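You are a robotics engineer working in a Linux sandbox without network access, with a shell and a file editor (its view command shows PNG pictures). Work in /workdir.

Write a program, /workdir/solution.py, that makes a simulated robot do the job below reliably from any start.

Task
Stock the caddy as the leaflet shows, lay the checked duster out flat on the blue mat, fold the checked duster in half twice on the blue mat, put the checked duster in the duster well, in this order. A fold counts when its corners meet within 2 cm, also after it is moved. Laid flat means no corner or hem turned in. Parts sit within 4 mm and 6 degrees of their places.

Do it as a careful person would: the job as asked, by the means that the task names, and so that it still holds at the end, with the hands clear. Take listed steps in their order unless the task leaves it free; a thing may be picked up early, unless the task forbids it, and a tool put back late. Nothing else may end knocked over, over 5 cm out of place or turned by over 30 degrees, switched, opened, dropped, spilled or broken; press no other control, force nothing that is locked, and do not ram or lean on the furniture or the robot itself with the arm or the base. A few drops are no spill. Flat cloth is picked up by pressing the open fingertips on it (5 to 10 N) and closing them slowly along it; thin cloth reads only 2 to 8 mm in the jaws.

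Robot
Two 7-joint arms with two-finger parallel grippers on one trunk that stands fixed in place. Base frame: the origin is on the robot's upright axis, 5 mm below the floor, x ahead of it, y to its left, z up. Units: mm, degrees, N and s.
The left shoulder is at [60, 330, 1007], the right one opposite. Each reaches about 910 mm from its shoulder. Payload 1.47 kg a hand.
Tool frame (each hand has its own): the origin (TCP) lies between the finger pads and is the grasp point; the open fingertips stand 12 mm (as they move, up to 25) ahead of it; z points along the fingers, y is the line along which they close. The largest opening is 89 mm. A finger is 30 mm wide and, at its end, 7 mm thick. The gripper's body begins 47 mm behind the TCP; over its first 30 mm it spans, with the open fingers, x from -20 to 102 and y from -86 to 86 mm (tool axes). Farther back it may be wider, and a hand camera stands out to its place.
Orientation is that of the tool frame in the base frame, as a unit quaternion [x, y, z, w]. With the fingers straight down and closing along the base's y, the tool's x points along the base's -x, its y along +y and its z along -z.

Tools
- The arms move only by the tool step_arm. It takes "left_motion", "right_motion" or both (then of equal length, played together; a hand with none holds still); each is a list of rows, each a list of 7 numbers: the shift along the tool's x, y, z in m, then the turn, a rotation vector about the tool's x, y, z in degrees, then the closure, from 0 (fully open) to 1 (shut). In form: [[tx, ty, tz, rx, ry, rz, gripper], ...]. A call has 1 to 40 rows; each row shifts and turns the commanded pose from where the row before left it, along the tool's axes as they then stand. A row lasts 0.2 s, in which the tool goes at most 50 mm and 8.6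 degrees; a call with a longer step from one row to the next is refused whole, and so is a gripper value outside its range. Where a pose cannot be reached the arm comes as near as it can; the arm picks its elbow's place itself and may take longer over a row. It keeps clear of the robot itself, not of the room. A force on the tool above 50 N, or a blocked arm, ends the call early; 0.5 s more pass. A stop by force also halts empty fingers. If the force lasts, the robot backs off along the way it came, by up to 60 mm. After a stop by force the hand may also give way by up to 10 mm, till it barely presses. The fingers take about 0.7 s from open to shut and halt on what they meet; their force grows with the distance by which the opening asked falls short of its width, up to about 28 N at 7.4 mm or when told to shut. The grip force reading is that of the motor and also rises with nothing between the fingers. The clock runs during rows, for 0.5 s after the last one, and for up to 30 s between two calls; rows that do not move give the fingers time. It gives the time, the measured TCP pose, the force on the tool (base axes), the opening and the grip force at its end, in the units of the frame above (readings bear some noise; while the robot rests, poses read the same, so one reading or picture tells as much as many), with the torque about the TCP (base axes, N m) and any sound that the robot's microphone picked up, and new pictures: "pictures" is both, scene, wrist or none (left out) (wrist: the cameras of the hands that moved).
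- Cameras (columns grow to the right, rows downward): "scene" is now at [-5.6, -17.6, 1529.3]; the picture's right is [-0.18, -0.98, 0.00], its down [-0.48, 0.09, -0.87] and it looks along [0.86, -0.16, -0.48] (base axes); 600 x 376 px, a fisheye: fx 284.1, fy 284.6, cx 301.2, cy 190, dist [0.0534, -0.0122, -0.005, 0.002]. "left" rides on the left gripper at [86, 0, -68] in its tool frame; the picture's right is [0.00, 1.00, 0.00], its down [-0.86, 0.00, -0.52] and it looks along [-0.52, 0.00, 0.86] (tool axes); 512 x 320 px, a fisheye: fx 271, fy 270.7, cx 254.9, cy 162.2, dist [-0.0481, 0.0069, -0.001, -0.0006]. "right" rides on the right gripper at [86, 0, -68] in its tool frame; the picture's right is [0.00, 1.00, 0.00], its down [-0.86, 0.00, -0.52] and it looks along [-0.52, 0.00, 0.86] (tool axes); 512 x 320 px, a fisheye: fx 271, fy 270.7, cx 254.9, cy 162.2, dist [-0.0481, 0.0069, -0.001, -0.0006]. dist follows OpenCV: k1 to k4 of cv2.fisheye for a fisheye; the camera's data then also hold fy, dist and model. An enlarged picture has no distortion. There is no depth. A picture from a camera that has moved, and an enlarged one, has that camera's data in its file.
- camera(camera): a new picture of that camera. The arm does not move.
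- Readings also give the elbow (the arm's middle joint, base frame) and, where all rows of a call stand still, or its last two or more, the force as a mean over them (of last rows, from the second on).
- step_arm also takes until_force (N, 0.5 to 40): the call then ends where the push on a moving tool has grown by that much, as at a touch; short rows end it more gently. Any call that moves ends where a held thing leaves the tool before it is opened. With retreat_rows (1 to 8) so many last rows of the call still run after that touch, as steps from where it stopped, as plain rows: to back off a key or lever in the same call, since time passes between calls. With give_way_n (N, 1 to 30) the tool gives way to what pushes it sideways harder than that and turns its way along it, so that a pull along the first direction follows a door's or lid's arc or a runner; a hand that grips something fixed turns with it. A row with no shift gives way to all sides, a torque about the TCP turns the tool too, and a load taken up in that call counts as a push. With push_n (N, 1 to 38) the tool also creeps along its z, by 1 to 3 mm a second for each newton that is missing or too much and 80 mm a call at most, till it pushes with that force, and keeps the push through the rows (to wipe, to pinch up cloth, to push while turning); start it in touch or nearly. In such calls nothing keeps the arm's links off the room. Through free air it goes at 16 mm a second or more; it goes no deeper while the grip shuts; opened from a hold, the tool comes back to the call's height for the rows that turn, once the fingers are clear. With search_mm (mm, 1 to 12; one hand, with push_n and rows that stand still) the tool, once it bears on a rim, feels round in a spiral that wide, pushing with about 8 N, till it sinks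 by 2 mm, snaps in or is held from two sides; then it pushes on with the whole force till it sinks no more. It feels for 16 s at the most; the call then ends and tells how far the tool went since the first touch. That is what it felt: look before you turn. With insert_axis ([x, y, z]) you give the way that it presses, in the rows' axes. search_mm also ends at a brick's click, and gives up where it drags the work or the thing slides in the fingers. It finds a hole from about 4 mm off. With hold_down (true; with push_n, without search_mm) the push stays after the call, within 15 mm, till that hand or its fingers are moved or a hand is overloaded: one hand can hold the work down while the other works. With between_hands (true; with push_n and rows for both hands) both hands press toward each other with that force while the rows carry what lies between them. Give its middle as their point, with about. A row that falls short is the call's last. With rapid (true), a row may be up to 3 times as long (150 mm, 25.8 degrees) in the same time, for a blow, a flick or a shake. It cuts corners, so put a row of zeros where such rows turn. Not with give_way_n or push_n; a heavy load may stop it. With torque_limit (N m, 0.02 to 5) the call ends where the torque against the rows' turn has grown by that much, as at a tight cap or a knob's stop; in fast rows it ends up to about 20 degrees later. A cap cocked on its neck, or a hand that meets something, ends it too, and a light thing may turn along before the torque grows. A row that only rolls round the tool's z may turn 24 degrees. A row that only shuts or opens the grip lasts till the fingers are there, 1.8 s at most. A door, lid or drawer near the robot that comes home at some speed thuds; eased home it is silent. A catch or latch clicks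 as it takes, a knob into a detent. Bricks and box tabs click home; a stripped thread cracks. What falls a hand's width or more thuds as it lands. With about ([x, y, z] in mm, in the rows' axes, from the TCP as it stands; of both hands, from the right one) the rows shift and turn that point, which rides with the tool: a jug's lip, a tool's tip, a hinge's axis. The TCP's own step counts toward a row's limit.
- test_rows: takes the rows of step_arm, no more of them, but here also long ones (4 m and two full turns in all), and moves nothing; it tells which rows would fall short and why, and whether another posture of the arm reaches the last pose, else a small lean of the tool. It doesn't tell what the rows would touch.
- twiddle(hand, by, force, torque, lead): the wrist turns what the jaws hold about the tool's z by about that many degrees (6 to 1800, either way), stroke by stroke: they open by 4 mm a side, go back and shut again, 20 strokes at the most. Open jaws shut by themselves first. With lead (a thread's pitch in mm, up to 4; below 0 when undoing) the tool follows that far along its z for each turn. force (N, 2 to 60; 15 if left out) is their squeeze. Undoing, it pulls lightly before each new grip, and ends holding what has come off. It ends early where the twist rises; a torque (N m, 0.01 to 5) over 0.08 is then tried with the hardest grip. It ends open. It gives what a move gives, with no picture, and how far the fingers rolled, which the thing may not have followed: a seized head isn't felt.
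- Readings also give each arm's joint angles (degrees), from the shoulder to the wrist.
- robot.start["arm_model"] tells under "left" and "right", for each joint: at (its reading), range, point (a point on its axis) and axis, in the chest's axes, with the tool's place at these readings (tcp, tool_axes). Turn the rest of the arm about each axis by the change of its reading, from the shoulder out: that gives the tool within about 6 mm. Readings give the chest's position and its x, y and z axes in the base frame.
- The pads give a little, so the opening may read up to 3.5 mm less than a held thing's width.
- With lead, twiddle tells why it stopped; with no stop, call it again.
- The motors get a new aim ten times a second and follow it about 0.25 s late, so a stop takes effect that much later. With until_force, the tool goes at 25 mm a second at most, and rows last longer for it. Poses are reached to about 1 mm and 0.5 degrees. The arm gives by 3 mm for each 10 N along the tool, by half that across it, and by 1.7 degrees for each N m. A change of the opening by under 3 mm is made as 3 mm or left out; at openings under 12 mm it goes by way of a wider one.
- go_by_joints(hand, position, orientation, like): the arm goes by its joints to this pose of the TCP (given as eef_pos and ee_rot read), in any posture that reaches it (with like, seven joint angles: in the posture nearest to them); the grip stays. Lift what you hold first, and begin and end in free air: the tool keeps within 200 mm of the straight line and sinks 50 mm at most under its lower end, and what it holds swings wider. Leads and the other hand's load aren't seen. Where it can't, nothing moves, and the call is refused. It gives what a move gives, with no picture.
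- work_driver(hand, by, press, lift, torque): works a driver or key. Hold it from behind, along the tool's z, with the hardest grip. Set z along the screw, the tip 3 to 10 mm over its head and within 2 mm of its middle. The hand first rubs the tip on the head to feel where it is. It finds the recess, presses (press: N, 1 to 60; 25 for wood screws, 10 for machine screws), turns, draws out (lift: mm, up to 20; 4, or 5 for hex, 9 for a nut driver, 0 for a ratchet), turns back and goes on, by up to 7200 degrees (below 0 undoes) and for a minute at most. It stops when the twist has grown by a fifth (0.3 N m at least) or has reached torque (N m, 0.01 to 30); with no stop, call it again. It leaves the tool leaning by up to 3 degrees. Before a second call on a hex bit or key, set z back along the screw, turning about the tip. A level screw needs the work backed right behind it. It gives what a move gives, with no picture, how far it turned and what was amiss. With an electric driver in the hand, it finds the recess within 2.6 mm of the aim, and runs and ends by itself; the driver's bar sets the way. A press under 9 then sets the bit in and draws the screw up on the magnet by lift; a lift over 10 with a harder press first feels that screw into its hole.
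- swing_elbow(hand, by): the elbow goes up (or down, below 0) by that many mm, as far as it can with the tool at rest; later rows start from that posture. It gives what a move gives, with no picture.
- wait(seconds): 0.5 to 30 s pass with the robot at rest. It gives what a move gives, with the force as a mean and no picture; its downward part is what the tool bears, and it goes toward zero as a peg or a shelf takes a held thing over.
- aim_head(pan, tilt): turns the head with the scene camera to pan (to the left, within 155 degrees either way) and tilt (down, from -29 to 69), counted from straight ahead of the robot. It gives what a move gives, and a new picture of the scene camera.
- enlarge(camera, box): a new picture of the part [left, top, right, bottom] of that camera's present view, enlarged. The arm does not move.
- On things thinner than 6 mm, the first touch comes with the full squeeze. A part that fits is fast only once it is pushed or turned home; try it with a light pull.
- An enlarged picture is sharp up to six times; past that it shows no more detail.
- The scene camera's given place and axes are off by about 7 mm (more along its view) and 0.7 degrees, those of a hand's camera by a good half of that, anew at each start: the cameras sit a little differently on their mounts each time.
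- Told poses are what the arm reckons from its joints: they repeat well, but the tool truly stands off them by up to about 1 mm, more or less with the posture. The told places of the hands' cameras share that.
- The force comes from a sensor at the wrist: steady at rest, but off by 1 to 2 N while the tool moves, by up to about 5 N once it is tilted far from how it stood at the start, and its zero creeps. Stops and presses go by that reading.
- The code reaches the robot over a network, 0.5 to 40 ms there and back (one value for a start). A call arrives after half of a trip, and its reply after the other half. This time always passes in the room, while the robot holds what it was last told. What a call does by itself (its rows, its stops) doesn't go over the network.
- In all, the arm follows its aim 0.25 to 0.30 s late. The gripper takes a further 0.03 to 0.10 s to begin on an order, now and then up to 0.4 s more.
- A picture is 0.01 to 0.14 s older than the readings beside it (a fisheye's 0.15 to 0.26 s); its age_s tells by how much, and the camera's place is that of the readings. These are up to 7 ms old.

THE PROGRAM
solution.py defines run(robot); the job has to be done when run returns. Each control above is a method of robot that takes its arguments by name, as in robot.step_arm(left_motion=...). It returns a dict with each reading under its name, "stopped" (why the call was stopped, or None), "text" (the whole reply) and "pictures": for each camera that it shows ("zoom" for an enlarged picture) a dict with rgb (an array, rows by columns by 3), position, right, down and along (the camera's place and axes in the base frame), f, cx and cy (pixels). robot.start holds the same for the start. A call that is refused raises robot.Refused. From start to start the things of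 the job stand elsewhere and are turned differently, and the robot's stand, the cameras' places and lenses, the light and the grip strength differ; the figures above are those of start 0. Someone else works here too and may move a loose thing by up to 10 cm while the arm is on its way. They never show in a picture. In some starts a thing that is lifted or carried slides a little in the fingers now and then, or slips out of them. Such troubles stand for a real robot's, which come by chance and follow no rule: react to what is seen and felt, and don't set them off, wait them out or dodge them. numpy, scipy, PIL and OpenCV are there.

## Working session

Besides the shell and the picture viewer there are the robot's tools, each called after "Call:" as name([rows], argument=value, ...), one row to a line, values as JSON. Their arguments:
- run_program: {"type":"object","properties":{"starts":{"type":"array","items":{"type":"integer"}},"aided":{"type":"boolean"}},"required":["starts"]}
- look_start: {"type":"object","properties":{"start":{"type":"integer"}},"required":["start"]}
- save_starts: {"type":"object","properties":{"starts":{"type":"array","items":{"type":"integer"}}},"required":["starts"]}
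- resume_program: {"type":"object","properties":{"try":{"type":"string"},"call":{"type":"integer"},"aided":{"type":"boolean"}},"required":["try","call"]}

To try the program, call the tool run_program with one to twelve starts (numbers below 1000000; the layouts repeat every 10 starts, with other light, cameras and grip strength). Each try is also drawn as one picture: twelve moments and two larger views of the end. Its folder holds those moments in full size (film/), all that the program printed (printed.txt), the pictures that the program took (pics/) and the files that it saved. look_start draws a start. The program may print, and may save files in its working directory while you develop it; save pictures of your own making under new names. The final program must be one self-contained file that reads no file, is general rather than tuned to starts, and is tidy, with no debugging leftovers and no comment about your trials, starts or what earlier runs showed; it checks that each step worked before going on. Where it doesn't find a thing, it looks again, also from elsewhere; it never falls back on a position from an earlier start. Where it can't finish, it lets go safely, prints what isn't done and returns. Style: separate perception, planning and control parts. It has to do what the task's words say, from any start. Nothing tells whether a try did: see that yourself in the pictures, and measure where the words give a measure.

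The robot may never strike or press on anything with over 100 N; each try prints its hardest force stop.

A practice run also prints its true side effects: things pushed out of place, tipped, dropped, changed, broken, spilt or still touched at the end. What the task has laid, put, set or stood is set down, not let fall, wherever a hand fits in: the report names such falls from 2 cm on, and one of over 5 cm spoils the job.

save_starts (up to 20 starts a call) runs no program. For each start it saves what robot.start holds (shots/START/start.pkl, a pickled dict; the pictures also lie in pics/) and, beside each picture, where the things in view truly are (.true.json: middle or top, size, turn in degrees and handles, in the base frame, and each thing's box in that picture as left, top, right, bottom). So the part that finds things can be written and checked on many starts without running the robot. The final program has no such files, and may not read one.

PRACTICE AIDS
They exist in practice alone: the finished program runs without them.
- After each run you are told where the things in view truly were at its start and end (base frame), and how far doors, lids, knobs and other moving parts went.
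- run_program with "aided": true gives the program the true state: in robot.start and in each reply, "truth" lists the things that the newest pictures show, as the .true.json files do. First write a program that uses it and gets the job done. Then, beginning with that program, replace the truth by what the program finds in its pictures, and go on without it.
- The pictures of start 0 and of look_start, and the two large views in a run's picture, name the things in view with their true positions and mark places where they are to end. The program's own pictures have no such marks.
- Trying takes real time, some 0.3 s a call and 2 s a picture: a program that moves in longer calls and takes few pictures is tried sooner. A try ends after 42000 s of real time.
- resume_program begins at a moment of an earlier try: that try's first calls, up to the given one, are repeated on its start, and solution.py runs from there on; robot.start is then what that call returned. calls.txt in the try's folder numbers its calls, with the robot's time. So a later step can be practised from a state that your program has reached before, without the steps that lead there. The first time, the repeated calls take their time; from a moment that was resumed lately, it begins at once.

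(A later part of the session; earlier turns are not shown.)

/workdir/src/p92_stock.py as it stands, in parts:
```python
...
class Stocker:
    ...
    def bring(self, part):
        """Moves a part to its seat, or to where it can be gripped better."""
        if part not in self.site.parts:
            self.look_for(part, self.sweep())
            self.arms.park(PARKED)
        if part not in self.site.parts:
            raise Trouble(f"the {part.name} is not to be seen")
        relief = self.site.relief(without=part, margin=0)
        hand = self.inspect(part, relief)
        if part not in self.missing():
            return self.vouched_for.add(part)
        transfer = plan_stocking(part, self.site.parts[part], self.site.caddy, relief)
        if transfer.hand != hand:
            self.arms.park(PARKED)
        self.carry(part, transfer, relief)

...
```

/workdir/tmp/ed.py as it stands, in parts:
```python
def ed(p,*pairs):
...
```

```bash
cd /workdir && cat src/p94_duster.py | grep -v "# DEV"
```

```text
# ======================================================================================
# The job: the duster
# ======================================================================================

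TIP_DEPTH, DEEP_DEPTH, SHARP_CORNER, SPREADING_ROUNDS = 19, 28, 17, 20


class ClothHandler:
    """Looks at the duster, pinches it and lets it go."""

    def __init__(self, site):
        self.site, self.arms, self.mat = site, site.arms, site.mat
        self.ahead, self.left = site.mat.R[:, 0], site.mat.R[:, 1]
        sheet = self.look()
        self.warmth, foot = sheet.warmth, leaflet_foot(sheet.view, self.mat)
        self.relief = site.relief([box.placed(self.mat) for box in leaflet_boxes(foot)])
        # Where its far left corner is to lie (in the mat's frame): as nearly between the arms as the mat allows.
        self.far_hem = min(115, foot - 40)
        self.left_hem = float(np.clip(100 - self.mat.p[1], 100, 215))

    def outline_in(self, view, near=None):
        """The duster on the mat; near the table's front edge, with what juts out over it."""
        if near is not None and self.mat.local(near)[0] < TABLE_EDGE + 30:
            return Silhouette(view, self.mat * Pose([TABLE_EDGE + 35, -4, 0]), (90, MAT_SIZE[1] / 2 + 10), 0.25, 0.5, near)
        return Silhouette(view, self.mat * Pose([-6, -4, 0]), MAT_SIZE / 2 + [7, 10], near=near)

    def look(self, hands=HANDS):
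        """The duster on the mat, seen from the head with these hands out of the way."""
        self.arms.park({hand: CLEAR_OF_MAT[hand] for hand in hands})
        sheet = self.outline_in(self.site.cameras.look("scene", self.mat.p, 300))
        return sheet

    def refind(self, view, tip, reach):
        found = self.outline_in(view, tip.p + 8 * tip.inward).refind(tip, reach)
        if found is None:
            raise Trouble("the duster has been moved")
        return found

    def approach(self, paths):
        """Moves these hands, while a hand that has nothing to do goes out of their way."""
        idle = {hand: CLEAR_OF_MAT[hand] for hand in HANDS if not self.arms.holds(hand)
                and norm(self.arms.pose(hand).p - CLEAR_OF_MAT[hand].p) > 10}
        self.arms.travel({**idle, **paths}, settle=3)

    def view_from_above(self, hand, point, radius):
        self.arms.closure[hand] = 0.0
        self.approach({hand: peek_pose(hand, point)})
        return self.site.cameras.look(hand, point, radius)

    def peek(self, tip):
        """Finds a tip with the nearer hand's camera from straight above, where its height does not matter."""
        hand = min(HANDS, key=lambda side: abs(norm(tip.p - SHOULDERS[side]) - 650))
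        return self.refind(self.view_from_above(hand, tip.p, 100), tip, 35)

    def hover(self, pinches):
        for hand, pinch in pinches.items():
            self.arms.closure[hand] = closure_for(pinch.opening)
        self.approach({hand: pinch.pose.shifted(160 * UP) for hand, pinch in pinches.items()})
        self.arms.move({hand: pinch.pose.shifted(PINCH_HOVER * UP) for hand, pinch in pinches.items()}, settle=3)

    def set_down(self, pinches):
        arms = self.arms
        for hand, pinch in pinches.items():
            arms.closure[hand] = closure_for(pinch.opening)
        arms.move({hand: [pinch.pose.shifted(rise * UP - pinch.shift) for rise in (35, 9)]
                   for hand, pinch in pinches.items()}, speed=90)
        for hand in pinches:
            arms.touch(hand, arms.pose(hand).shifted(-25 * UP), 3, speed=12)

    def stroke(self, pinches, force, opening):
        """Sets the fingertips down and moves them along the cloth to this opening."""
        arms = self.arms
        self.set_down(pinches)
        arms.press_and_grip({hand: pinch.shift for hand, pinch in pinches.items()}, force, opening)
        arms.firm_up(pinches)
        arms.lift(pinches, 14, 60)

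    def gather(self, pinches):
        self.stroke(pinches, 7, 0)

    def take(self, pinches, reach=35):
        """Pinches tips one after the other, each where the hand's camera finds it."""
        self.hover(pinches)
        for hand, pinch in pinches.items():
            for deeper in (0, 4, 9, 16):
                view = self.site.cameras.look(hand, pinch.tip.p, 65 + reach)
                aimed = pinch.aimed_at(self.refind(view, pinch.tip, reach), deeper)
                self.gather({hand: aimed})
                if self.arms.opening(hand) > DOUBLED_CLOTH:
                    break
                self.arms.move({hand: aimed.pose.shifted(6 * UP)}, speed=60)
                self.arms.grip({hand: aimed.opening})
                self.arms.move({hand: pinch.pose.shifted(PINCH_HOVER * UP)}, speed=120, settle=3)
            else:
                raise Trouble("the duster could not be pinched")

    def rise(self, hands):
        self.arms.lift(hands, 30, 60)
        self.arms.lift(hands, 170, 200)

    def release(self, hands):
        self.arms.grip(dict.fromkeys(hands, RELEASE_OPENING))
        self.arms.play(self.arms.rows_along({hand: [self.arms.pose(hand) * Pose(-32 * UP)] for hand in hands}, 50))
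        self.arms.lift(hands, 150, 200)

    def lay_down(self, paths, speed):
        """Follows the paths, lets go at their ends and rises."""
        self.arms.move(paths, speed=speed, loaded=True)
        self.release(paths)

    def carry(self, pinches, paths, least_opening):
        """Pinches the cloth and lays it down along the paths."""
        self.hover(pinches)
        self.stroke(pinches, 5, 0)
        if min(map(self.arms.opening, pinches)) < least_opening:
            raise Trouble("the fingers did not catch the duster")
        self.lay_down(paths, 90)

    def shove(self, points, motions, opening):
        """Presses open fingers on the cloth at these points, from left to right, and slides it through the motions."""
        crews = [[hand] for hand in HANDS] if len(points) == 2 else [HANDS]
        presses = choose([[press for hand in crew for press in shoving_options(hand, point, self.left, opening, motions, self.relief)]
                          for crew, point in zip(crews, points)])
        self.hover(presses)
        self.set_down(presses)
        self.arms.wipe({hand: [motion * self.arms.pose(hand) for motion in motions] for hand in presses}, 3)
        self.rise(presses)
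        return self.look()

    def let_go(self):
        """Frees the hands: they back away from the table's edge, or trail what they hold onto the mat, and rise."""
        arms = self.arms
        arms.aims.clear()
        for hand in HANDS:
            if np.all(self.mat.local(arms.pose(hand).p)[::2] < (TABLE_EDGE, 50)):
                arms.grip({hand: max(arms.opening(hand), 30)})
                arms.play(arms.rows_along({hand: [arms.pose(hand).shifted(-40 * self.ahead)]}, 50))
        self.raise_empty_hands()
        for _ in range(3):
            paths = {hand: plan_putting_back(hand, arms.pose(hand), self.mat) for hand in HANDS if arms.holds(hand)}
            if paths and not arms.play(arms.rows_along(paths, 100)):
                self.release(paths)
        arms.grip(dict.fromkeys(HANDS, 30))
        self.raise_empty_hands()

    def raise_empty_hands(self):
        arms = self.arms
        arms.lift([hand for hand in HANDS if not arms.holds(hand) and arms.pose(hand).p[2] < self.mat.p[2] + 180], 170, 120)


class Spreader(ClothHandler):
    """Turns the heap into a flat square."""

    def spread(self, loose_side=180):
        """Lays the duster out until it lies flat and true. A heap is first taken at loose_side."""
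        setbacks = refusals = 0
        for attempt in range(SPREADING_ROUNDS):
            corners = None
            try:
                sheet = self.fetch()
                if sheet.lies_open():
                    sheet, corners = self.smooth_corners(sheet)
                    if corners and self.suits_folding(sheet, corners, refusals):
                        return sheet
                    refusals += 1
                rank = setbacks // 2 + (refusals % 3 == 0 and bool(corners))
                pinches, yaws = self.take_hem(sheet, corners, rank) or self.draw_out(sheet, loose_side)
                self.lay_out(pinches, yaws, self.stretch(pinches, yaws))
                setbacks = 0
            except Trouble:
                setbacks += 1
                self.let_go()
                if setbacks == 7:
                    raise
            loose_side = 180 + 70 * np.sin(2 * attempt + 1)
        raise Trouble("the duster does not lie flat")

    def fetch(self):
        """Gives the duster on the mat, after bringing it back from the table's edge, the well or the way to it."""
        for _ in range(3):
            sheet = self.look()
            if sheet.share > 0.12 and self.mat.local(sheet.middle)[1] < 190:
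                depths = self.mat.local(sheet.outline)[:, 0]
                if np.sum(depths < TABLE_EDGE + 5) > 100 and depths.max() < self.far_hem - 25:
                    return self.shove(sheet.inner_points()[:1], [Pose(45 * self.ahead)], 80)
                return sheet
            self.arms.park(PARKED)
            frame = self.site.caddy * Pose([-30, -110, 5])
            sheet = Silhouette(self.site.cameras.look("scene", frame.p, 300), frame, (190, 220), 0.72 * self.warmth)
            self.carry(*plan_fetching(sheet.inner_points(), self.relief), 0.5)
        raise Trouble("the duster does not come back onto the mat")

    def smooth_corners(self, sheet):
        """Measures the corners closely and smooths blunt ones; gives the sheet and, if all of them show, the corners."""
        for tolerances in ((8, -np.inf, -np.inf, 8), (14,) * 4, (np.inf,) * 4):
            sheet = sheet if self.lies_square(sheet) else self.straighten(sheet)
            try:
                corners = [self.peek(corner) for corner in sheet.corners]
            except Trouble:
                return sheet, None
            blunt = [corner for corner, tolerance in zip(corners, tolerances) if corner.bluntness > tolerance]
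            if not blunt:
                return sheet, corners
            for corner in blunt:
                self.smooth(corner)
                self.pat(self.peek(corner))
            sheet = self.look()

    def smooth(self, corner):
        """Strokes a corner outward with opening fingers, if a hand can get there."""
        start = corner.p + 30 * corner.inward
        options = [option for hand in HANDS for option in smoothing_options(hand, start, -corner.inward, self.relief)]
        if options:
            strokes = choose([options])
            self.hover(strokes)
            self.stroke(strokes, 5, SMOOTHING_SPAN)
            self.arms.lift(strokes, 150, 200)

    def pat(self, corner):
        """Pushes a tip that stands up outward and presses it down, if a hand can get there."""
        options = [option for hand in HANDS for option in patting_options(hand, corner, self.relief)]
        if options:
            (hand, pat), = choose([options]).items()
            self.hover({hand: pat})
            path = [pat.pose.shifted(rise * UP - back * pat.shift) for rise, back in ((35, 1), (9, 1), (8, 0))]
            self.arms.move({hand: path}, speed=60)
            self.arms.press([hand], 6)
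            self.arms.lift([hand], 150, 200)

    def lies_square(self, sheet):
        """Whether an open cloth lies wholly on the mat, and along its sides."""
        return np.all(np.abs(self.mat.local(sheet.outline)[:, :2]) < MAT_SIZE / 2) and abs(sheet.skew()) < 12

    def straighten(self, sheet):
        goal = self.mat([self.far_hem - DUSTER_SIZE / 2 + 6, self.left_hem - DUSTER_SIZE / 2, 0])
        lead = sheet.middle + 70 * unit(goal - sheet.middle)
        return self.shove([lead], [displacement(sheet.middle, goal, -sheet.skew())], 80)

    def suits_folding(self, sheet, corners, leniency):
        return (max(corner.bluntness for corner in corners) <= SHARP_CORNER + leniency / 2 and self.lies_square(sheet)
                and fold_misfit(sheet.quad()) < 10 + 2 * leniency and sheet.share > 1 - leniency / 200)

    def draw_out(self, sheet, side):
        """Lifts the heap by its tip on this side and trails it across the mat; the left hand takes the trailing end."""
        pinches = choose([tip_options("right", sheet.extreme(toward(side)), DEEP_DEPTH, self.relief)])
        stations = [(pinches["right"].point + 180 * UP, pinches["right"].yaw),
                    *((self.mat([-60, y, z]), -30) for y, z in ((190, 390), (165, 340), (20, 150), (-60, 85)))]
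        path = plan_route(pinches, {"right": stations}, self.relief)["right"]
        self.take(pinches, reach=60)
        self.arms.move({"right": path[:2]}, speed=180, settle=4)
        self.arms.move({"right": path[2:]}, speed=140)
        tail = self.look(["left"]).extreme(self.left)
        left = choose([tip_options("left", tail, DEEP_DEPTH, self.relief), [Option("right", path[-1], 0)]],
                      rises=(0, PINCH_HOVER, 160))["left"]
        self.take({"left": left}, reach=60)
        return {"left": left, **pinches}, {"left": -45, "right": 45}

    def take_hem(self, sheet, corners, rank):
        """Pinches the two tips that most likely are the ends of a hem, or the pair of this rank after them, if any.

        Gives the pinches and how each is to be turned. Once all corners show, the blunter ones are taken.
        """
        if sheet.share < 0.42:
            return None
        if corners:
            pairs = [((a.bluntness + b.bluntness) / 30, (a, b)) for a, b in zip(corners, corners[1:] + corners[:1])]
        else:
            pairs = [(sheet.hem_likeness(a, b), (a, b)) for a, b in itertools.combinations(sheet.tips(), 2)
                     if norm(a.p - b.p) > 130]
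        plans = []
        for merit, pair in sorted(pairs, key=lambda scored: -scored[0])[:5]:
            for tips in (dict(zip(HANDS, pair)), dict(zip(HANDS, pair[::-1]))):
                line = unit(tips["left"].p - tips["right"].p)
                face = np.sign(np.cross(line, sheet.middle - tips["right"].p)[2])
                goals = {hand: Tip(self.mat([self.far_hem, y, 0]), face * unit(-self.ahead + side * self.left))
                         for hand, y, side in (("left", self.left_hem, -1), ("right", self.left_hem - DUSTER_SIZE, 1))}
                if line @ self.left > -0.3:
                    with contextlib.suppress(Trouble):
                        pinches = choose([tip_options(hand, tip, TIP_DEPTH if tip.trueness > 0.55 else DEEP_DEPTH,
                                                      self.relief, goals[hand]) for hand, tip in tips.items()],
                                         rises=(0, -PINCH_HOVER))
                        cost = sum(pinch.cost for pinch in pinches.values()) / 500 - 0.1 * line @ self.left
                        plans.append((merit - cost, pinches, goals))
        if len(plans) <= rank:
            return None
        _, pinches, goals = sorted(plans, key=lambda plan: -plan[0])[rank]
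        self.take(pinches, reach=50)
        return pinches, {hand: pinches[hand].yaw_for(goal.inward, goal.p) for hand, goal in goals.items()}

    def stretch(self, pinches, yaws):
        """Lifts the cloth and draws the hands apart until it is taut; gives the width between them."""
        held = {hand: self.arms.pose(hand)(pinch.pose.local(pinch.point)) for hand, pinch in pinches.items()}
        slack = np.clip(norm(held["left"] - held["right"]), 130, 215)
        stations = {}
        for hand, y in (("left", 185), ("right", 185 - slack)):
            low, high = at_height(held[hand], self.mat.p[2] + 110), self.mat([-80, y, 310])
            yaw = tool_coordinates(hand, self.arms.pose(hand))[3]
            stations[hand] = [(low + share * (high - low), yaw + share * (yaws[hand] - yaw)) for share in (0.1, 0.5, 1)]
        paths = plan_route(pinches, stations, self.relief)
        self.arms.move(paths, speed=160, loaded=True)
        self.arms.touch("right", paths["right"][-1].shifted((slack - 420) * self.left), 2.5)
        width = norm(self.arms.pose("left")([0, 0, 25]) - self.arms.pose("right")([0, 0, 25]))
        if min(map(self.arms.opening, HANDS)) < 1:
            raise Trouble("the duster slipped out of the fingers")
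        return width

    def lay_out(self, pinches, yaws, width):
        """Lets the cloth hang in front of the table and draws it over the edge onto the mat."""
        inset = norm(pinches["left"].point - pinches["left"].tip.p) / np.sqrt(2)
        end = self.far_hem - inset - np.interp(width, (285, 335), (0, 45))
        left = min(max(self.left_hem - inset, width - 205), 195)
        stations = {hand: [(self.mat([x, left + offset, z]), yaws[hand])
                           for x, z in ((-250, 295), (-250, 200), (-150, 90), (end - 40, 22), (end, 4))]
                    for hand, offset in (("left", 0), ("right", 4 - width))}
        self.lay_down(plan_route(pinches, stations, self.relief), 140)


class Folder(Spreader):
    """Folds the duster: takes its near hem over the table's edge, turns it over and lays that hem on the other one."""

    def turn_left(self, sheet, width):
        """Slides cloth of this width to the mat's front with a quarter turn, during which it stays on the mat."""
        quad, goal = sheet.quad(), self.mat([width / 2 - 180, np.clip(-self.mat.p[1], 0, 95), 0])
        middle, spin, room = quad.mean(0), 90 - sheet.skew(), MAT_SIZE / 2 + 5 - norm(quad[2] - quad[0]) / 2
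        pivot = self.mat([*np.clip(self.mat.local(goal)[:2], -room, room), 0])
        stations = ((pivot, spin / 20), (pivot, spin / 2), (pivot, spin * 0.9), (goal, spin))
        return self.shove([middle], [displacement(middle, *station) for station in stations], 80)

    def push_over_edge(self, sheet, layers):
        """Slides the cloth until its near corners jut out over the table's edge; gives the head's view and its corners."""
        right, left = self.peek(sheet.corners[0]).p, self.peek(sheet.corners[3]).p
        middle, along = (right + left) / 2, unit(left - right)
        goal = self.mat([TABLE_EDGE - OVERHANGS[layers], min(self.mat.local(middle)[1], 170 - norm(left - right) / 2), 0])
        motion, inward = displacement(middle, goal, heading(self.left) - heading(along)), np.cross(along, UP)
        if layers == 1:
            slid = self.shove([left + 60 * inward - 50 * along, right + 60 * inward + 50 * along], [motion], 60)
        else:
            slid = self.shove([middle + 75 * inward], [motion], 80)
        return slid.view, [self.peek(Tip(motion(corner.p), motion.R @ corner.inward)) for corner in sheet.corners]

    def scoop(self, hand, corner, layers):
        """Raises the lower finger under a jutting corner and shuts the upper one on it; gives the fingertips' place."""
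        arms = self.arms
        grip = vec(SCOOP_X, self.mat.local(corner.p)[1] - OUTWARD[hand] * SCOOP_DEPTHS[layers], 0)
        path = functools.partial(side_paths, self.relief, {hand: grip})
        arms.closure[hand] = closure_for(SCOOP_OPENING)
        self.approach(path([(-10, 30, 170, 0)], SCOOP_OPENING))
        for _ in range(2):
            arms.move(path(SCOOPING, SCOOP_OPENING), speed=70, settle=0)
            arms.move(path(RAISING, SCOOP_OPENING), speed=30, settle=1)
            arms.move_and_grip(path([(0, 3, 2, 0)], 36), 36, 30)
            arms.move_and_grip(path([(0, 0, 3, 0)]), 0, 12)
            arms.firm_up([hand])
            if -0.4 < arms.opening(hand) - LAYER * layers < 2.5:
                return grip
            arms.move_and_grip(path([(-3, 5, 0, 0)], 36), 36, 30)
            arms.move_and_grip(path([(-32, 45, 20, 0)], SCOOP_OPENING), SCOOP_OPENING, 50)
        raise Trouble("the fingers did not catch the hem")

    def take_corners(self, sheet, layers, hands):
        """Grips the near corners by their faces; gives the head's view and the corners from before, and the grips."""
        for _ in range(3):
            if not sheet.has_layers(layers):
                break
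            try:
                view, corners = self.push_over_edge(sheet, layers)
                return view, corners, {hand: self.scoop(hand, corners[k], layers) for hand, k in zip(hands, (3, 0))}
            except Trouble:
                self.let_go()
                sheet = self.fetch()
        raise Trouble("the duster's corners could not be taken")

    def fold(self, sheet, layers):
        """Folds the near half of the cloth onto the far half."""
        arms, mat, relief = self.arms, self.mat, self.relief
        before, (right, far_right, far_left, left), grips = self.take_corners(sheet, layers, HANDS)
        held, free = mat.local([left.apex, right.apex]), mat.local([far_left.apex, far_right.apex])
        arms.move(side_paths(relief, grips, PULLING), speed=80, loaded=True)
        after = self.site.cameras.look("scene", mat.p, 300)
        pulled = mat.local([follow_corner(corner, before, after, mat.R @ PULLED) for corner in (far_left, far_right)])
        pull = displacement(free.mean(0), pulled.mean(0) + CREEP, heading(pulled[0] - pulled[1]) - heading(free[0] - free[1]))
        motion = pull * best_fold(held, free, (1, 1) if layers == 1 else (1, 0.2))
        places = {hand: motion(grip) for hand, grip in grips.items()}
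        arms.move(plan_turning_over(relief, grips, places), speed=75, loaded=True)
        if min(map(arms.opening, HANDS)) < 0.7:
            raise Trouble("the duster slipped out of the fingers")
        arms.move_and_grip(side_paths(relief, places, WITHDRAWING[:1], SIDE_RELEASE), SIDE_RELEASE, 20)
        arms.move(side_paths(relief, places, WITHDRAWING[1:2], SIDE_RELEASE), speed=60, settle=0)
        arms.move(side_paths(relief, places, WITHDRAWING[2:], SIDE_RELEASE), settle=0)
        return self.look()

    def press_crease(self, sheet):
        """Presses both ends of the near side down, so that no loop stands there."""
        right, _, _, left = sheet.quad()
        along = unit(left - right)
        presses = choose([pinch_options(hand, end - OUTWARD[hand] * 48 * along + 10 * np.cross(along, UP), along, 60, self.relief)
                          for hand, end in zip(HANDS, (left, right))])
        self.hover(presses)
        self.arms.move({hand: press.pose.shifted(22 * UP) for hand, press in presses.items()}, speed=90)
        self.arms.press(HANDS, 6, rows=16)
        self.rise(HANDS)
        return self.look()

    def corners_meet(self, square):
        """Whether no corner juts out of the stack, and the fingertips feel all its layers within 2 cm of its point."""
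        corner, heights = self.peek(square.corners[3]), []
        self.arms.closure["left"] = 1.0
        self.approach({"left": probing_pose("left", corner, 45).shifted(60 * UP)})
        for depth in (45, 17):
            pose = probing_pose("left", corner, depth)
            self.arms.move({"left": [pose.shifted(rise * UP) for rise in (35, 12)]}, speed=90, settle=1)
            self.arms.press(["left"], 5)
            heights.append(self.arms.pose("left").p[2])
            self.arms.lift(["left"], 30, 60)
        self.arms.lift(["left"], 150, 200)
        return max(corner.bluntness, abs(corner.lopsidedness)) < 13 and heights[1] > heights[0] - LAYER / 2

    def fold_twice(self, sheet):
        """Leaves a square with the duster's four corners at the near left."""
        strip = self.fold(sheet, 1)
        if not strip.has_layers(2):
            raise Trouble("the first fold went wrong")
        strip = self.turn_left(self.press_crease(strip), DUSTER_SIZE)
        square = self.fold(strip, 2)
        if not (square.has_layers(4) and self.corners_meet(self.turn_left(square, DUSTER_SIZE / 2))):
            raise Trouble("the duster's corners do not meet")
        return self.look()


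class Stower(Folder):
    """Stows the folded duster."""

    def stow(self, square):
        """Takes the four corners together over the table's edge, and trails the cloth behind them into the well."""
        arms, caddy = self.arms, self.site.caddy
        grips = self.take_corners(square, 4, ["left"])[2]
        arms.move(side_paths(self.relief, grips, [(5, 0, 35, 0)]), speed=70, settle=0)
        path = plan_stowing(arms.pose("left"), caddy, self.relief)["left"]
        arms.move({"left": path}, speed=80, loaded=True)
        # The finger that stands on the top layer keeps its place while the jaws open.
        arms.move_and_grip({"left": [path[-1].shifted(RELEASE_OPENING / 2 * caddy.R[:, 0])]}, RELEASE_OPENING, 12)
        self.release(["left"])
        square = Silhouette(self.view_from_above("left", caddy.p, 150), caddy, (WELL_SIZE / 2,) * 2)
        if not square.has_layers(4):
            raise Trouble("the duster does not lie folded in the well")
```

```bash
cd /workdir && python3 - <<'E'
import sys; sys.path.insert(0,'tmp')
from ed import ed
ed('p92_stock.py','''            return self.vouched_for.add(part)
''','''            self.vouched_for.add(part)
            return
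''')
E
cat res.sh; ./res.sh 104; ./res.sh 109
```

```text
#!/bin/bash
for d in /workdir/runs/$1*; do echo -n "${d##*start}: "; grep -E "RESULT|TROUBLE|STOPPED|FLAT|STILL|STOCKED|DONE|Error|CHECK" $d/log.txt | sed -E 's/<run_path>.Trouble: //; s/^c([0-9]+) t[0-9]+ (FLAT|STOCKED|DONE)/\2@\1/; s/^c[0-9]+ t[0-9]+ RESULT ([A-Z0-9]+) ([0-9]+).*/\1=\2/; s/ t[0-9]+ +/ /; s/TURNED/T/; s/READY/R/; s/PROBED/P/; s/TROUBLE/!/; s/STOPPED: stopped in row [0-9]+/STOP/' | cut -c1-56 | tr '\n' ' '; echo; done
110: STOCKED@133 FLAT@275 F1=12 T=13 F2=20 c396 CHECK 0.90 8 5 P=14 WELL=16 DONE@437 
111: STOCKED@125 c165 ! the duster slipped out of the fingers FLAT@424 F1=10 T=10 F2=10 c546 CHECK 0.10 9 -1 P=18 WELL=19 DONE@587 
112: STOCKED@128 FLAT@337 F1=7 T=8 F2=13 c459 CHECK 0.60 11 3 P=13 WELL=13 DONE@500 
113: STOCKED@123 FLAT@514 F1=19 T=19 F2=28 c636 CHECK 0.70 2 2 P=28 WELL=30 DONE@676 
114: STOCKED@132 c290 ! the duster has been moved FLAT@522 F1=9 T=8 F2=10 c644 CHECK 0.10 0 0 P=10 WELL=6 DONE@686 
115: STOCKED@124 FLAT@243 F1=18 T=18 F2=16 c364 CHECK 0.20 2 2 P=18 WELL=19 DONE@406 
116: c42 STOP (left hand): it sank and bears again, or is hel c65 STOP (left hand): it sank and bears again, or is hel c105 STOP (left hand): it sank and bears again, or is he STOCKED@143 FLAT@527 F1=17 T=16 F2=7 c648 CHECK 0.60 7 2 P=8 WELL=11 DONE@690 
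117: STOCKED@124 FLAT@238 F1=14 T=15 F2=11 c359 CHECK 0.20 0 0 P=12 WELL=10 DONE@401 
118: c68 ! the yellow carton is not between the fingers STOCKED@172 FLAT@585 F1=13 T=14 F2=18 c707 CHECK 0.30 2 -2 P=16 WELL=17 DONE@747 
119: STOCKED@148 c366 ! the duster has been moved FLAT@441 F1=11 T=11 F2=11 c562 CHECK 0.30 2 0 P=11 WELL=6 DONE@604 
122: STOCKED@143 FLAT@348 F1=4 T=4 F2=12 c470 CHECK 0.40 4 -1 P=9 WELL=9 DONE@510 
124: STOCKED@127 FLAT@225 F1=13 T=13 F2=11 c348 CHECK -0.30 3 1 P=12 WELL=9 DONE@390 
130: STOCKED@128 FLAT@271 F1=21 T=22 F2=26 c394 CHECK 0.20 7 -3 P=25 WELL=17 DONE@435 
131: c100 ! the white carton cannot be gripped where it lies c105 ! the white carton cannot be gripped where it lies c110 ! the white carton cannot be gripped where it lies c115 ! the white carton cannot be gripped where it lies c120 ! the white carton cannot be gripped where it lies c125 ! the white carton cannot be gripped where it lies c130 ! the white carton cannot be gripped where it lies c135 ! the white carton cannot be gripped where it lies c164 ! the chalk holder is not where it was c171 ! the chalk holder is not where it was c181 ! the chalk holder is not where it was c188 ! the chalk holder is not where it was c199 ! the chalk holder is not where it was c209 ! the chalk holder is not where it was c221 ! the chalk holder is not where it was c231 ! the chalk holder is not where it was c241 ! the chalk holder is not where it was DONE@248 
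132: c70 STOP (left hand): the held thing left the tool; the  c70 ! a move was stopped in row 7 (left hand): the held  c132 ! the board rubber cannot be gripped where it lies STOCKED@150 c262 ! the duster has been moved FLAT@433 F1=11 T=12 F2=8 c555 CHECK 0.00 2 1 P=7 WELL=11 DONE@596 
133: STOCKED@125 FLAT@307 F1=18 T=19 F2=27 c429 CHECK 0.20 11 1 P=24 WELL=26 DONE@471 
134: STOCKED@129 FLAT@272 F1=2 T=4 F2=12 c394 CHECK 0.30 4 -1 P=13 WELL=11 DONE@436 
135: STOCKED@122 FLAT@265 F1=13 T=12 F2=12 c387 CHECK 0.10 1 -4 P=12 WELL=16 DONE@428 
136: c91 STOP (left hand): it sank and bears again, or is hel c133 ! the board rubber cannot be gripped where it lies STOCKED@138 FLAT@258 F1=7 T=6 F2=11 c379 CHECK -0.10 0 -1 P=12 WELL=15 DONE@428 
137: c110 STOP (left hand): it sank and bears again, or is he STOCKED@148 c294 STOP (right hand): the held thing left the tool; th c294 ! a move was stopped in row 15 (right hand): the he c538 ! the duster has been moved c573 ! the duster has been moved c577 ! the hands cannot get there FLAT@710 F1=17 T=17 F2=23 c838 CHECK 0.10 3 2 P=19 WELL=20 DONE@880 
138: STOCKED@144 c323 ! the left hand fell short of its aim FLAT@434 F1=13 T=14 F2=16 c557 CHECK 0.40 9 -2 P=14 c595 ! the fingers did not catch the hem WELL=13 DONE@656 
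139: c118 STOP (left hand): the held thing left the tool; the c118 ! a move was stopped in row 11 (left hand): the hel STOCKED@160 FLAT@483 F1=12 T=13 F2=15 c605 CHECK 0.40 3 -2 P=14 WELL=15 DONE@646 
141: STOCKED@145 FLAT@312 F1=10 T=10 F2=14 c434 CHECK 0.10 4 1 P=13 WELL=19 DONE@475 
143: STOCKED@127 c281 STOP (right hand): the held thing left the tool; th c281 ! a move was stopped in row 18 (right hand): the he c480 ! the duster has been moved FLAT@537 F1=7 T=8 F2=13 c659 CHECK 0.40 6 3 P=14 WELL=12 DONE@701 
```

```bash
cd /workdir && cat src/p75_clothplan.py | grep -v "# DEV"
```

```text
# ======================================================================================
# Planning: holding the duster
# ======================================================================================

PINCH_HOVER, PINCH_OVERHANG, RELEASE_OPENING, SMOOTHING_SPAN, PATTING_RUN = 70, 9, 16, 50, 28
DOUBLED_CLOTH, LAYER = 1.25, 1.1


@dataclass
class Pinch(Option):
    """A way to pinch the cloth: the fingers close along way and meet at point, while the hand moves by shift."""
    point: np.ndarray
    way: np.ndarray
    opening: float
    shift: np.ndarray
    tip: Tip = None

    @property
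    def yaw(self):
        return tool_coordinates(self.hand, self.pose)[3]

    @property
    def tilt(self):
        return float(np.degrees(np.arcsin(self.pose.R[2, 0])))

    def yaw_for(self, way, point):
        """The yaw that turns the pinch this way at point, as far as the wrist rolls with ease."""
        ahead = azimuth(self.hand, point)
        return ahead + np.clip(wrap(self.yaw + heading(way) - heading(self.way) - ahead), -120, 120)

    def aimed_at(self, tip, deeper):
        """The same pinch for a tip that lies a little elsewhere, gathering so much more."""
        move = tip.p - self.tip.p + deeper * self.way
        return Pinch(self.hand, self.pose.shifted(move), self.cost, self.point + move, self.way, self.opening + deeper,
                     self.shift + deeper / 2 * self.way, tip)

    def leaned(self, lean):
        """The same pinch with the fingers pointing a little toward lean, which raises the finger on that side."""
        return replace(self, pose=Pose(self.point, leaning(lean)) * self.pose.shifted(-self.point))

    def strain(self, way, point):
        """How hard it is on the wrist to turn the pinch this way at point."""
        roll = abs(wrap(self.yaw + heading(way) - heading(self.way) - azimuth(self.hand, point)))
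        return 0.1 * roll + 0.6 * max(roll - 120, 0)


def pinch_options(hand, point, way, opening, relief, shift=np.zeros(3), least_tilt=-16):
    """The poses in which both fingertips stand on the mat for this pinch."""
    options = []
    for yaw, tilt in itertools.product(heading(way) + vec(-90, 90), range(least_tilt, 53, 4)):
        R = tool_pose(point, yaw, tilt * toward(yaw)).R
        pose = Pose(point - R @ [-13 * np.clip(R[2, 0] / 0.17, -1, 1), 0, fingertip_lead(0)], R)
        opened = pose.shifted(-shift + (fingertip_lead(opening) - fingertip_lead(0)) * -R[:, 2])
        if reachable(hand, pose) and reachable(hand, opened) and relief.under_hand(opened, opening) > -4:
            options.append(Pinch(hand, pose, abs(tilt) + 0.1 * abs(wrist_roll(hand, pose)), point, way, opening, shift))
    return options


def tip_options(hand, tip, depth, relief, goal=None):
    """The ways to gather so much cloth at a tip against the inner finger. goal tells where the tip will go."""
    options, opening = [], depth + PINCH_OVERHANG
    for skew in range(-45, 46, 15):
        way = turn_z(skew) @ tip.inward
        for pinch in pinch_options(hand, tip.p + 7 * tip.inward + (depth - 7) * way, way, opening, relief, opening / 2 * way):
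            pinch.tip = tip
            pinch.cost += skew ** 2 / 40 + (pinch.strain(goal.inward, goal.p) if goal else 0)
            options.append(pinch)
    return options


def smoothing_options(hand, start, outward, relief):
    """The ways to set the shut fingers down at start and to open them, so that one holds and one strokes outward."""
    options = []
    for skew in range(-30, 31, 15):
        shift = SMOOTHING_SPAN / 2 * turn_z(skew) @ outward
        options += [Pinch(hand, p.pose, p.cost + skew ** 2 / 30, p.point, p.way, 0, shift + 1.5 * UP).leaned(3.5 * p.way)
                    for p in pinch_options(hand, start + shift, unit(shift), SMOOTHING_SPAN, relief)]
    return options


def patting_options(hand, tip, relief):
    """The ways to press the shut fingertips on a tip, after they have pushed it outward."""
    return [Pinch(hand, p.pose, p.cost + skew ** 2 / 30, p.point, p.way, 0, -PATTING_RUN * tip.inward)
            for skew in range(-45, 46, 15)
            for p in pinch_options(hand, tip.p, turn_z(skew) @ tip.inward, 0, relief)]


def holding_options(pinch, relief, before, point, yaw, slant=(0, 0), weights=(1, 1)):
    """The tool poses that hold the pinched cloth at point, with no part of the fingertips below it.

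    slant holds the leans, along and across the pads, that suit the cloth best, and weights how much each matters.
    before is the hand's last pose.
    """
    held, options = pinch.pose.local(pinch.point), []
    fingers = np.vstack([box.corners() for box in hand_boxes(RELEASE_OPENING) if box.kind == "finger"])
    for change in itertools.product(range(-54, 67, 6), range(-60, 61, 6)):
        tilt, roll = np.add(slant, change)
        R = turn_z(yaw) @ leaning([0, roll]) @ leaning([tilt, 0]) @ FINGERS_DOWN
        pose = Pose(at_height(point - R @ held, point[2] - (fingers @ R[2]).min()), R)
        if reachable(pinch.hand, pose) and relief.under_hand(pose, RELEASE_OPENING) > 0:
            swing = np.degrees(norm(R[:, 2] - before.R[:, 2]))
            options.append(Option(pinch.hand, pose, norm(np.multiply(change, weights)) ** 2 + 0.5 * swing ** 2))
    return options


def plan_route(pinches, stations, relief):
    """Tool paths that take the pinched cloth through stations: for each hand a list of (point, yaw[, slant])."""
    paths = {hand: [pinch.pose] for hand, pinch in pinches.items()}
    for step in zip(*(stations[hand] for hand in pinches)):
        chosen = choose([holding_options(pinch, relief, paths[hand][-1], *station)
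                         for (hand, pinch), station in zip(pinches.items(), step)])
        for hand, option in chosen.items():
            paths[hand].append(option.pose)
    return {hand: path[1:] for hand, path in paths.items()}


def displacement(start, goal, spin):
    """The motion that takes start to goal and turns things about it by spin."""
    return Pose(goal, turn_z(spin)) * Pose(-start)


def shoving_options(hand, point, way, opening, motions, relief):
    """The ways to stand the open fingers on the cloth from which the hand can follow all the motions."""
    options = []
    for press in pinch_options(hand, point, way, opening, relief):
        poses = [motion * press.pose for motion in motions]
        rolls = np.unwrap([wrist_roll(hand, pose) for pose in (press.pose, *poses)], period=360)
        if np.abs(rolls).max() < 140 and all(reachable(hand, pose) for pose in poses):
            options.append(press)
    return options


def plan_fetching(points, relief):
    """Pinch and path for the left hand to take the cloth at one of these points and to trail it onto the mat."""
    for point in points:
        point = point - relief.clearance(point[None]) * UP
        options = [pinch for way in range(0, 180, 45) for pinch in pinch_options("left", point, toward(way), 40, relief)]
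        if options:
            pinches = choose([options])
            line = [point + 360 * UP, *(relief.mat([-60, y, z]) for y, z in ((130, 370), (100, 200), (10, 20)))]
            return pinches, plan_route(pinches, {"left": [(p, pinches["left"].yaw) for p in line]}, relief)
    raise Trouble("the duster was not found")


def plan_putting_back(hand, pose, mat):
    """A path that lifts hanging cloth over the table, wherever it is held, and lowers it onto the mat."""
    side = np.clip(mat.local(pose.p)[1], -150, 150)
    points = (at_height(pose.p, mat.p[2] + 320), mat([-20, side, 320]), mat([50, side, 45]))
    return [within_reach(hand, Pose(point, pose.R)) for point in points]


def probing_pose(hand, corner, depth):
    """The tool pose in which the shut fingertips reach just so far into a corner, along each of its two sides."""
    sides = [turn_z(angle) @ corner.inward for angle in (-45, 45)]
    rolls = [wrap(heading(side) - azimuth(hand, corner.p), 180) for side in sides]
    widths = (15, 7) if abs(rolls[0]) < abs(rolls[1]) else (7, 15)
    place = corner.p + np.subtract(depth, widths) @ sides + fingertip_lead(0) * UP
    return tool_pose(place, azimuth(hand, corner.p) + min(rolls, key=abs))


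def peek_pose(hand, point):
    """A tool pose that puts the hand's camera straight above point."""
    yaw = azimuth(hand, point)
    for tilt in range(20, 60, 4):
        R = tool_pose(point, yaw, tilt * toward(yaw)).R
        pose = Pose(point + 210 * UP - R @ CAMERA_PLACE, R)
        if spare_reach(hand, pose) >= 0:
            break
    return pose


def fold_misfit(corners):
    """How far apart corners that lie like this would end up after a perfect first fold."""
    line = unit(corners[2] + corners[3] - corners[0] - corners[1])
    return max(abs((corners[1] - corners[0]) @ line), abs((corners[2] - corners[3]) @ line))


# A hem that juts out over the table's front edge is taken by its faces, from the sides. Places are in the mat's frame.
OVERHANGS, SCOOP_DEPTHS = {1: 15, 2: 18, 4: 22}, {1: 28, 2: 32, 4: 36}
SCOOP_X, SCOOP_OPENING, SIDE_RELEASE = TABLE_EDGE - 19, 85, 30
OUTWARD = {"left": 1, "right": -1}
# Stations of the lower fingertips: how far ahead, outward and up, and by how much the hem has been turned over.
SCOOPING = ((-32, 5, 70, 0), (-32, 5, -40, 0), (-1, 5, -40, 0))
RAISING = ((0, 5, -30, 0), (0, 5, -18, 0), (0, 5, 0, 0))
PULLING = ((-5, -1, 25, 10), (-75, -1, 70, 35))
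WITHDRAWING = ((0, 4, 11, 180), (0, 48, 37, 180), (-20, 60, 110, 160), (-40, 80, 220, 100))
# The share of the way from there to the free corners, the height and the turn.
TURNING_OVER = ((0.26, 115, 65), (0.5, 145, 95), (0.74, 100, 130), (0.93, 50, 160), (0.985, 28, 172), (1, 16, 180))
# How far the free corners follow the pull, and how far they creep as the upper half comes down.
PULLED, CREEP = vec(-98, 0, 0), vec(2.5, 0, 0)
# Where the held corners pass in the caddy's frame, and the heading in which the cloth trails there.
STOWING_TRAIL = (((-195, -215, 45), -80), ((-150, -100, 52), -120), ((-85, -15, 48), -140), ((-15, 35, 28), -140),
                 ((42, 60, 5), -135))


def side_pose(hand, relief, tip, roll, opening=0):
    """A tool pose that points inward with the lower fingertip at tip. As it rolls, the camera passes underneath.

    It stands steeper or higher where something is in the way. It points a little ahead where it is below the
    table's edge, and where the arm is too short.
    """
    side, mat = OUTWARD[hand], relief.mat
    for stretch, rise, lean, ahead in itertools.product((0, 24), (0, 6, 12), range(56, 44, -2), range(0, 25, 2)):
        way = mat.yaw - side * (90 - stretch - ahead - np.interp(tip[2], (-30, -18), (10, 0)))
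        R = tool_pose(mat.p, way + side * (90 + roll), lean * toward(way)).R
        pose = Pose(mat(tip + rise * UP) - R @ [0, -np.sign(R[2, 1]) * opening / 2, fingertip_lead(opening)], R)
        if spare_reach(hand, pose) > 5 and (tip[0] < TABLE_EDGE or relief.under_hand(pose, opening) > 0):
            return pose
    raise Trouble(f"the {hand} hand cannot get to the hem")


def side_paths(relief, places, stations, opening=0):
    """For each hand its poses at these stations, counted from its place."""
    return {hand: [side_pose(hand, relief, place + vec(x, OUTWARD[hand] * y, z), roll, opening) for x, y, z, roll in stations]
            for hand, place in places.items()}


def best_fold(held, free, weights):
    """The half turn about a crease that brings the held corners nearest to the free ones."""
    middle = np.average((held + free) / 2, 0, weights)
    folds = [Pose(middle, turn(180 * toward(way))) * Pose(-middle) for way in np.arange(75, 105, 0.2)]
    return min(folds, key=lambda fold: norm(fold(held) - free) ** 2 @ weights)


def plan_turning_over(relief, grips, places):
    """The arcs round the crease on which the hands go from the end of the pull to their places, the hem just slack."""
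    starts = {hand: grip + [PULLING[-1][0], 0, 0] for hand, grip in grips.items()}
    mean_span, paths = np.mean([norm(places[hand] - starts[hand]) for hand in HANDS]), {}
    for hand, start in starts.items():
        span = places[hand] - start
        paths[hand] = [side_pose(hand, relief, start + share * span + [0, -OUTWARD[hand], z * norm(span) / mean_span], roll)
                       for share, z, roll in TURNING_OVER]
    return paths


def plan_stowing(pose, caddy, relief):
    """The left hand's path from pose: it leads the held corners to the well, and across it."""
    hold = Pinch("left", pose, 0, pose(fingertip_lead(0) * UP), pose.R[:, 1], 0, np.zeros(3))
    stations = [(caddy(point), caddy.yaw + way + 45, (0, -25), (1.5, 1)) for point, way in STOWING_TRAIL]
    return plan_route({"left": hold}, {"left": stations}, relief)
```

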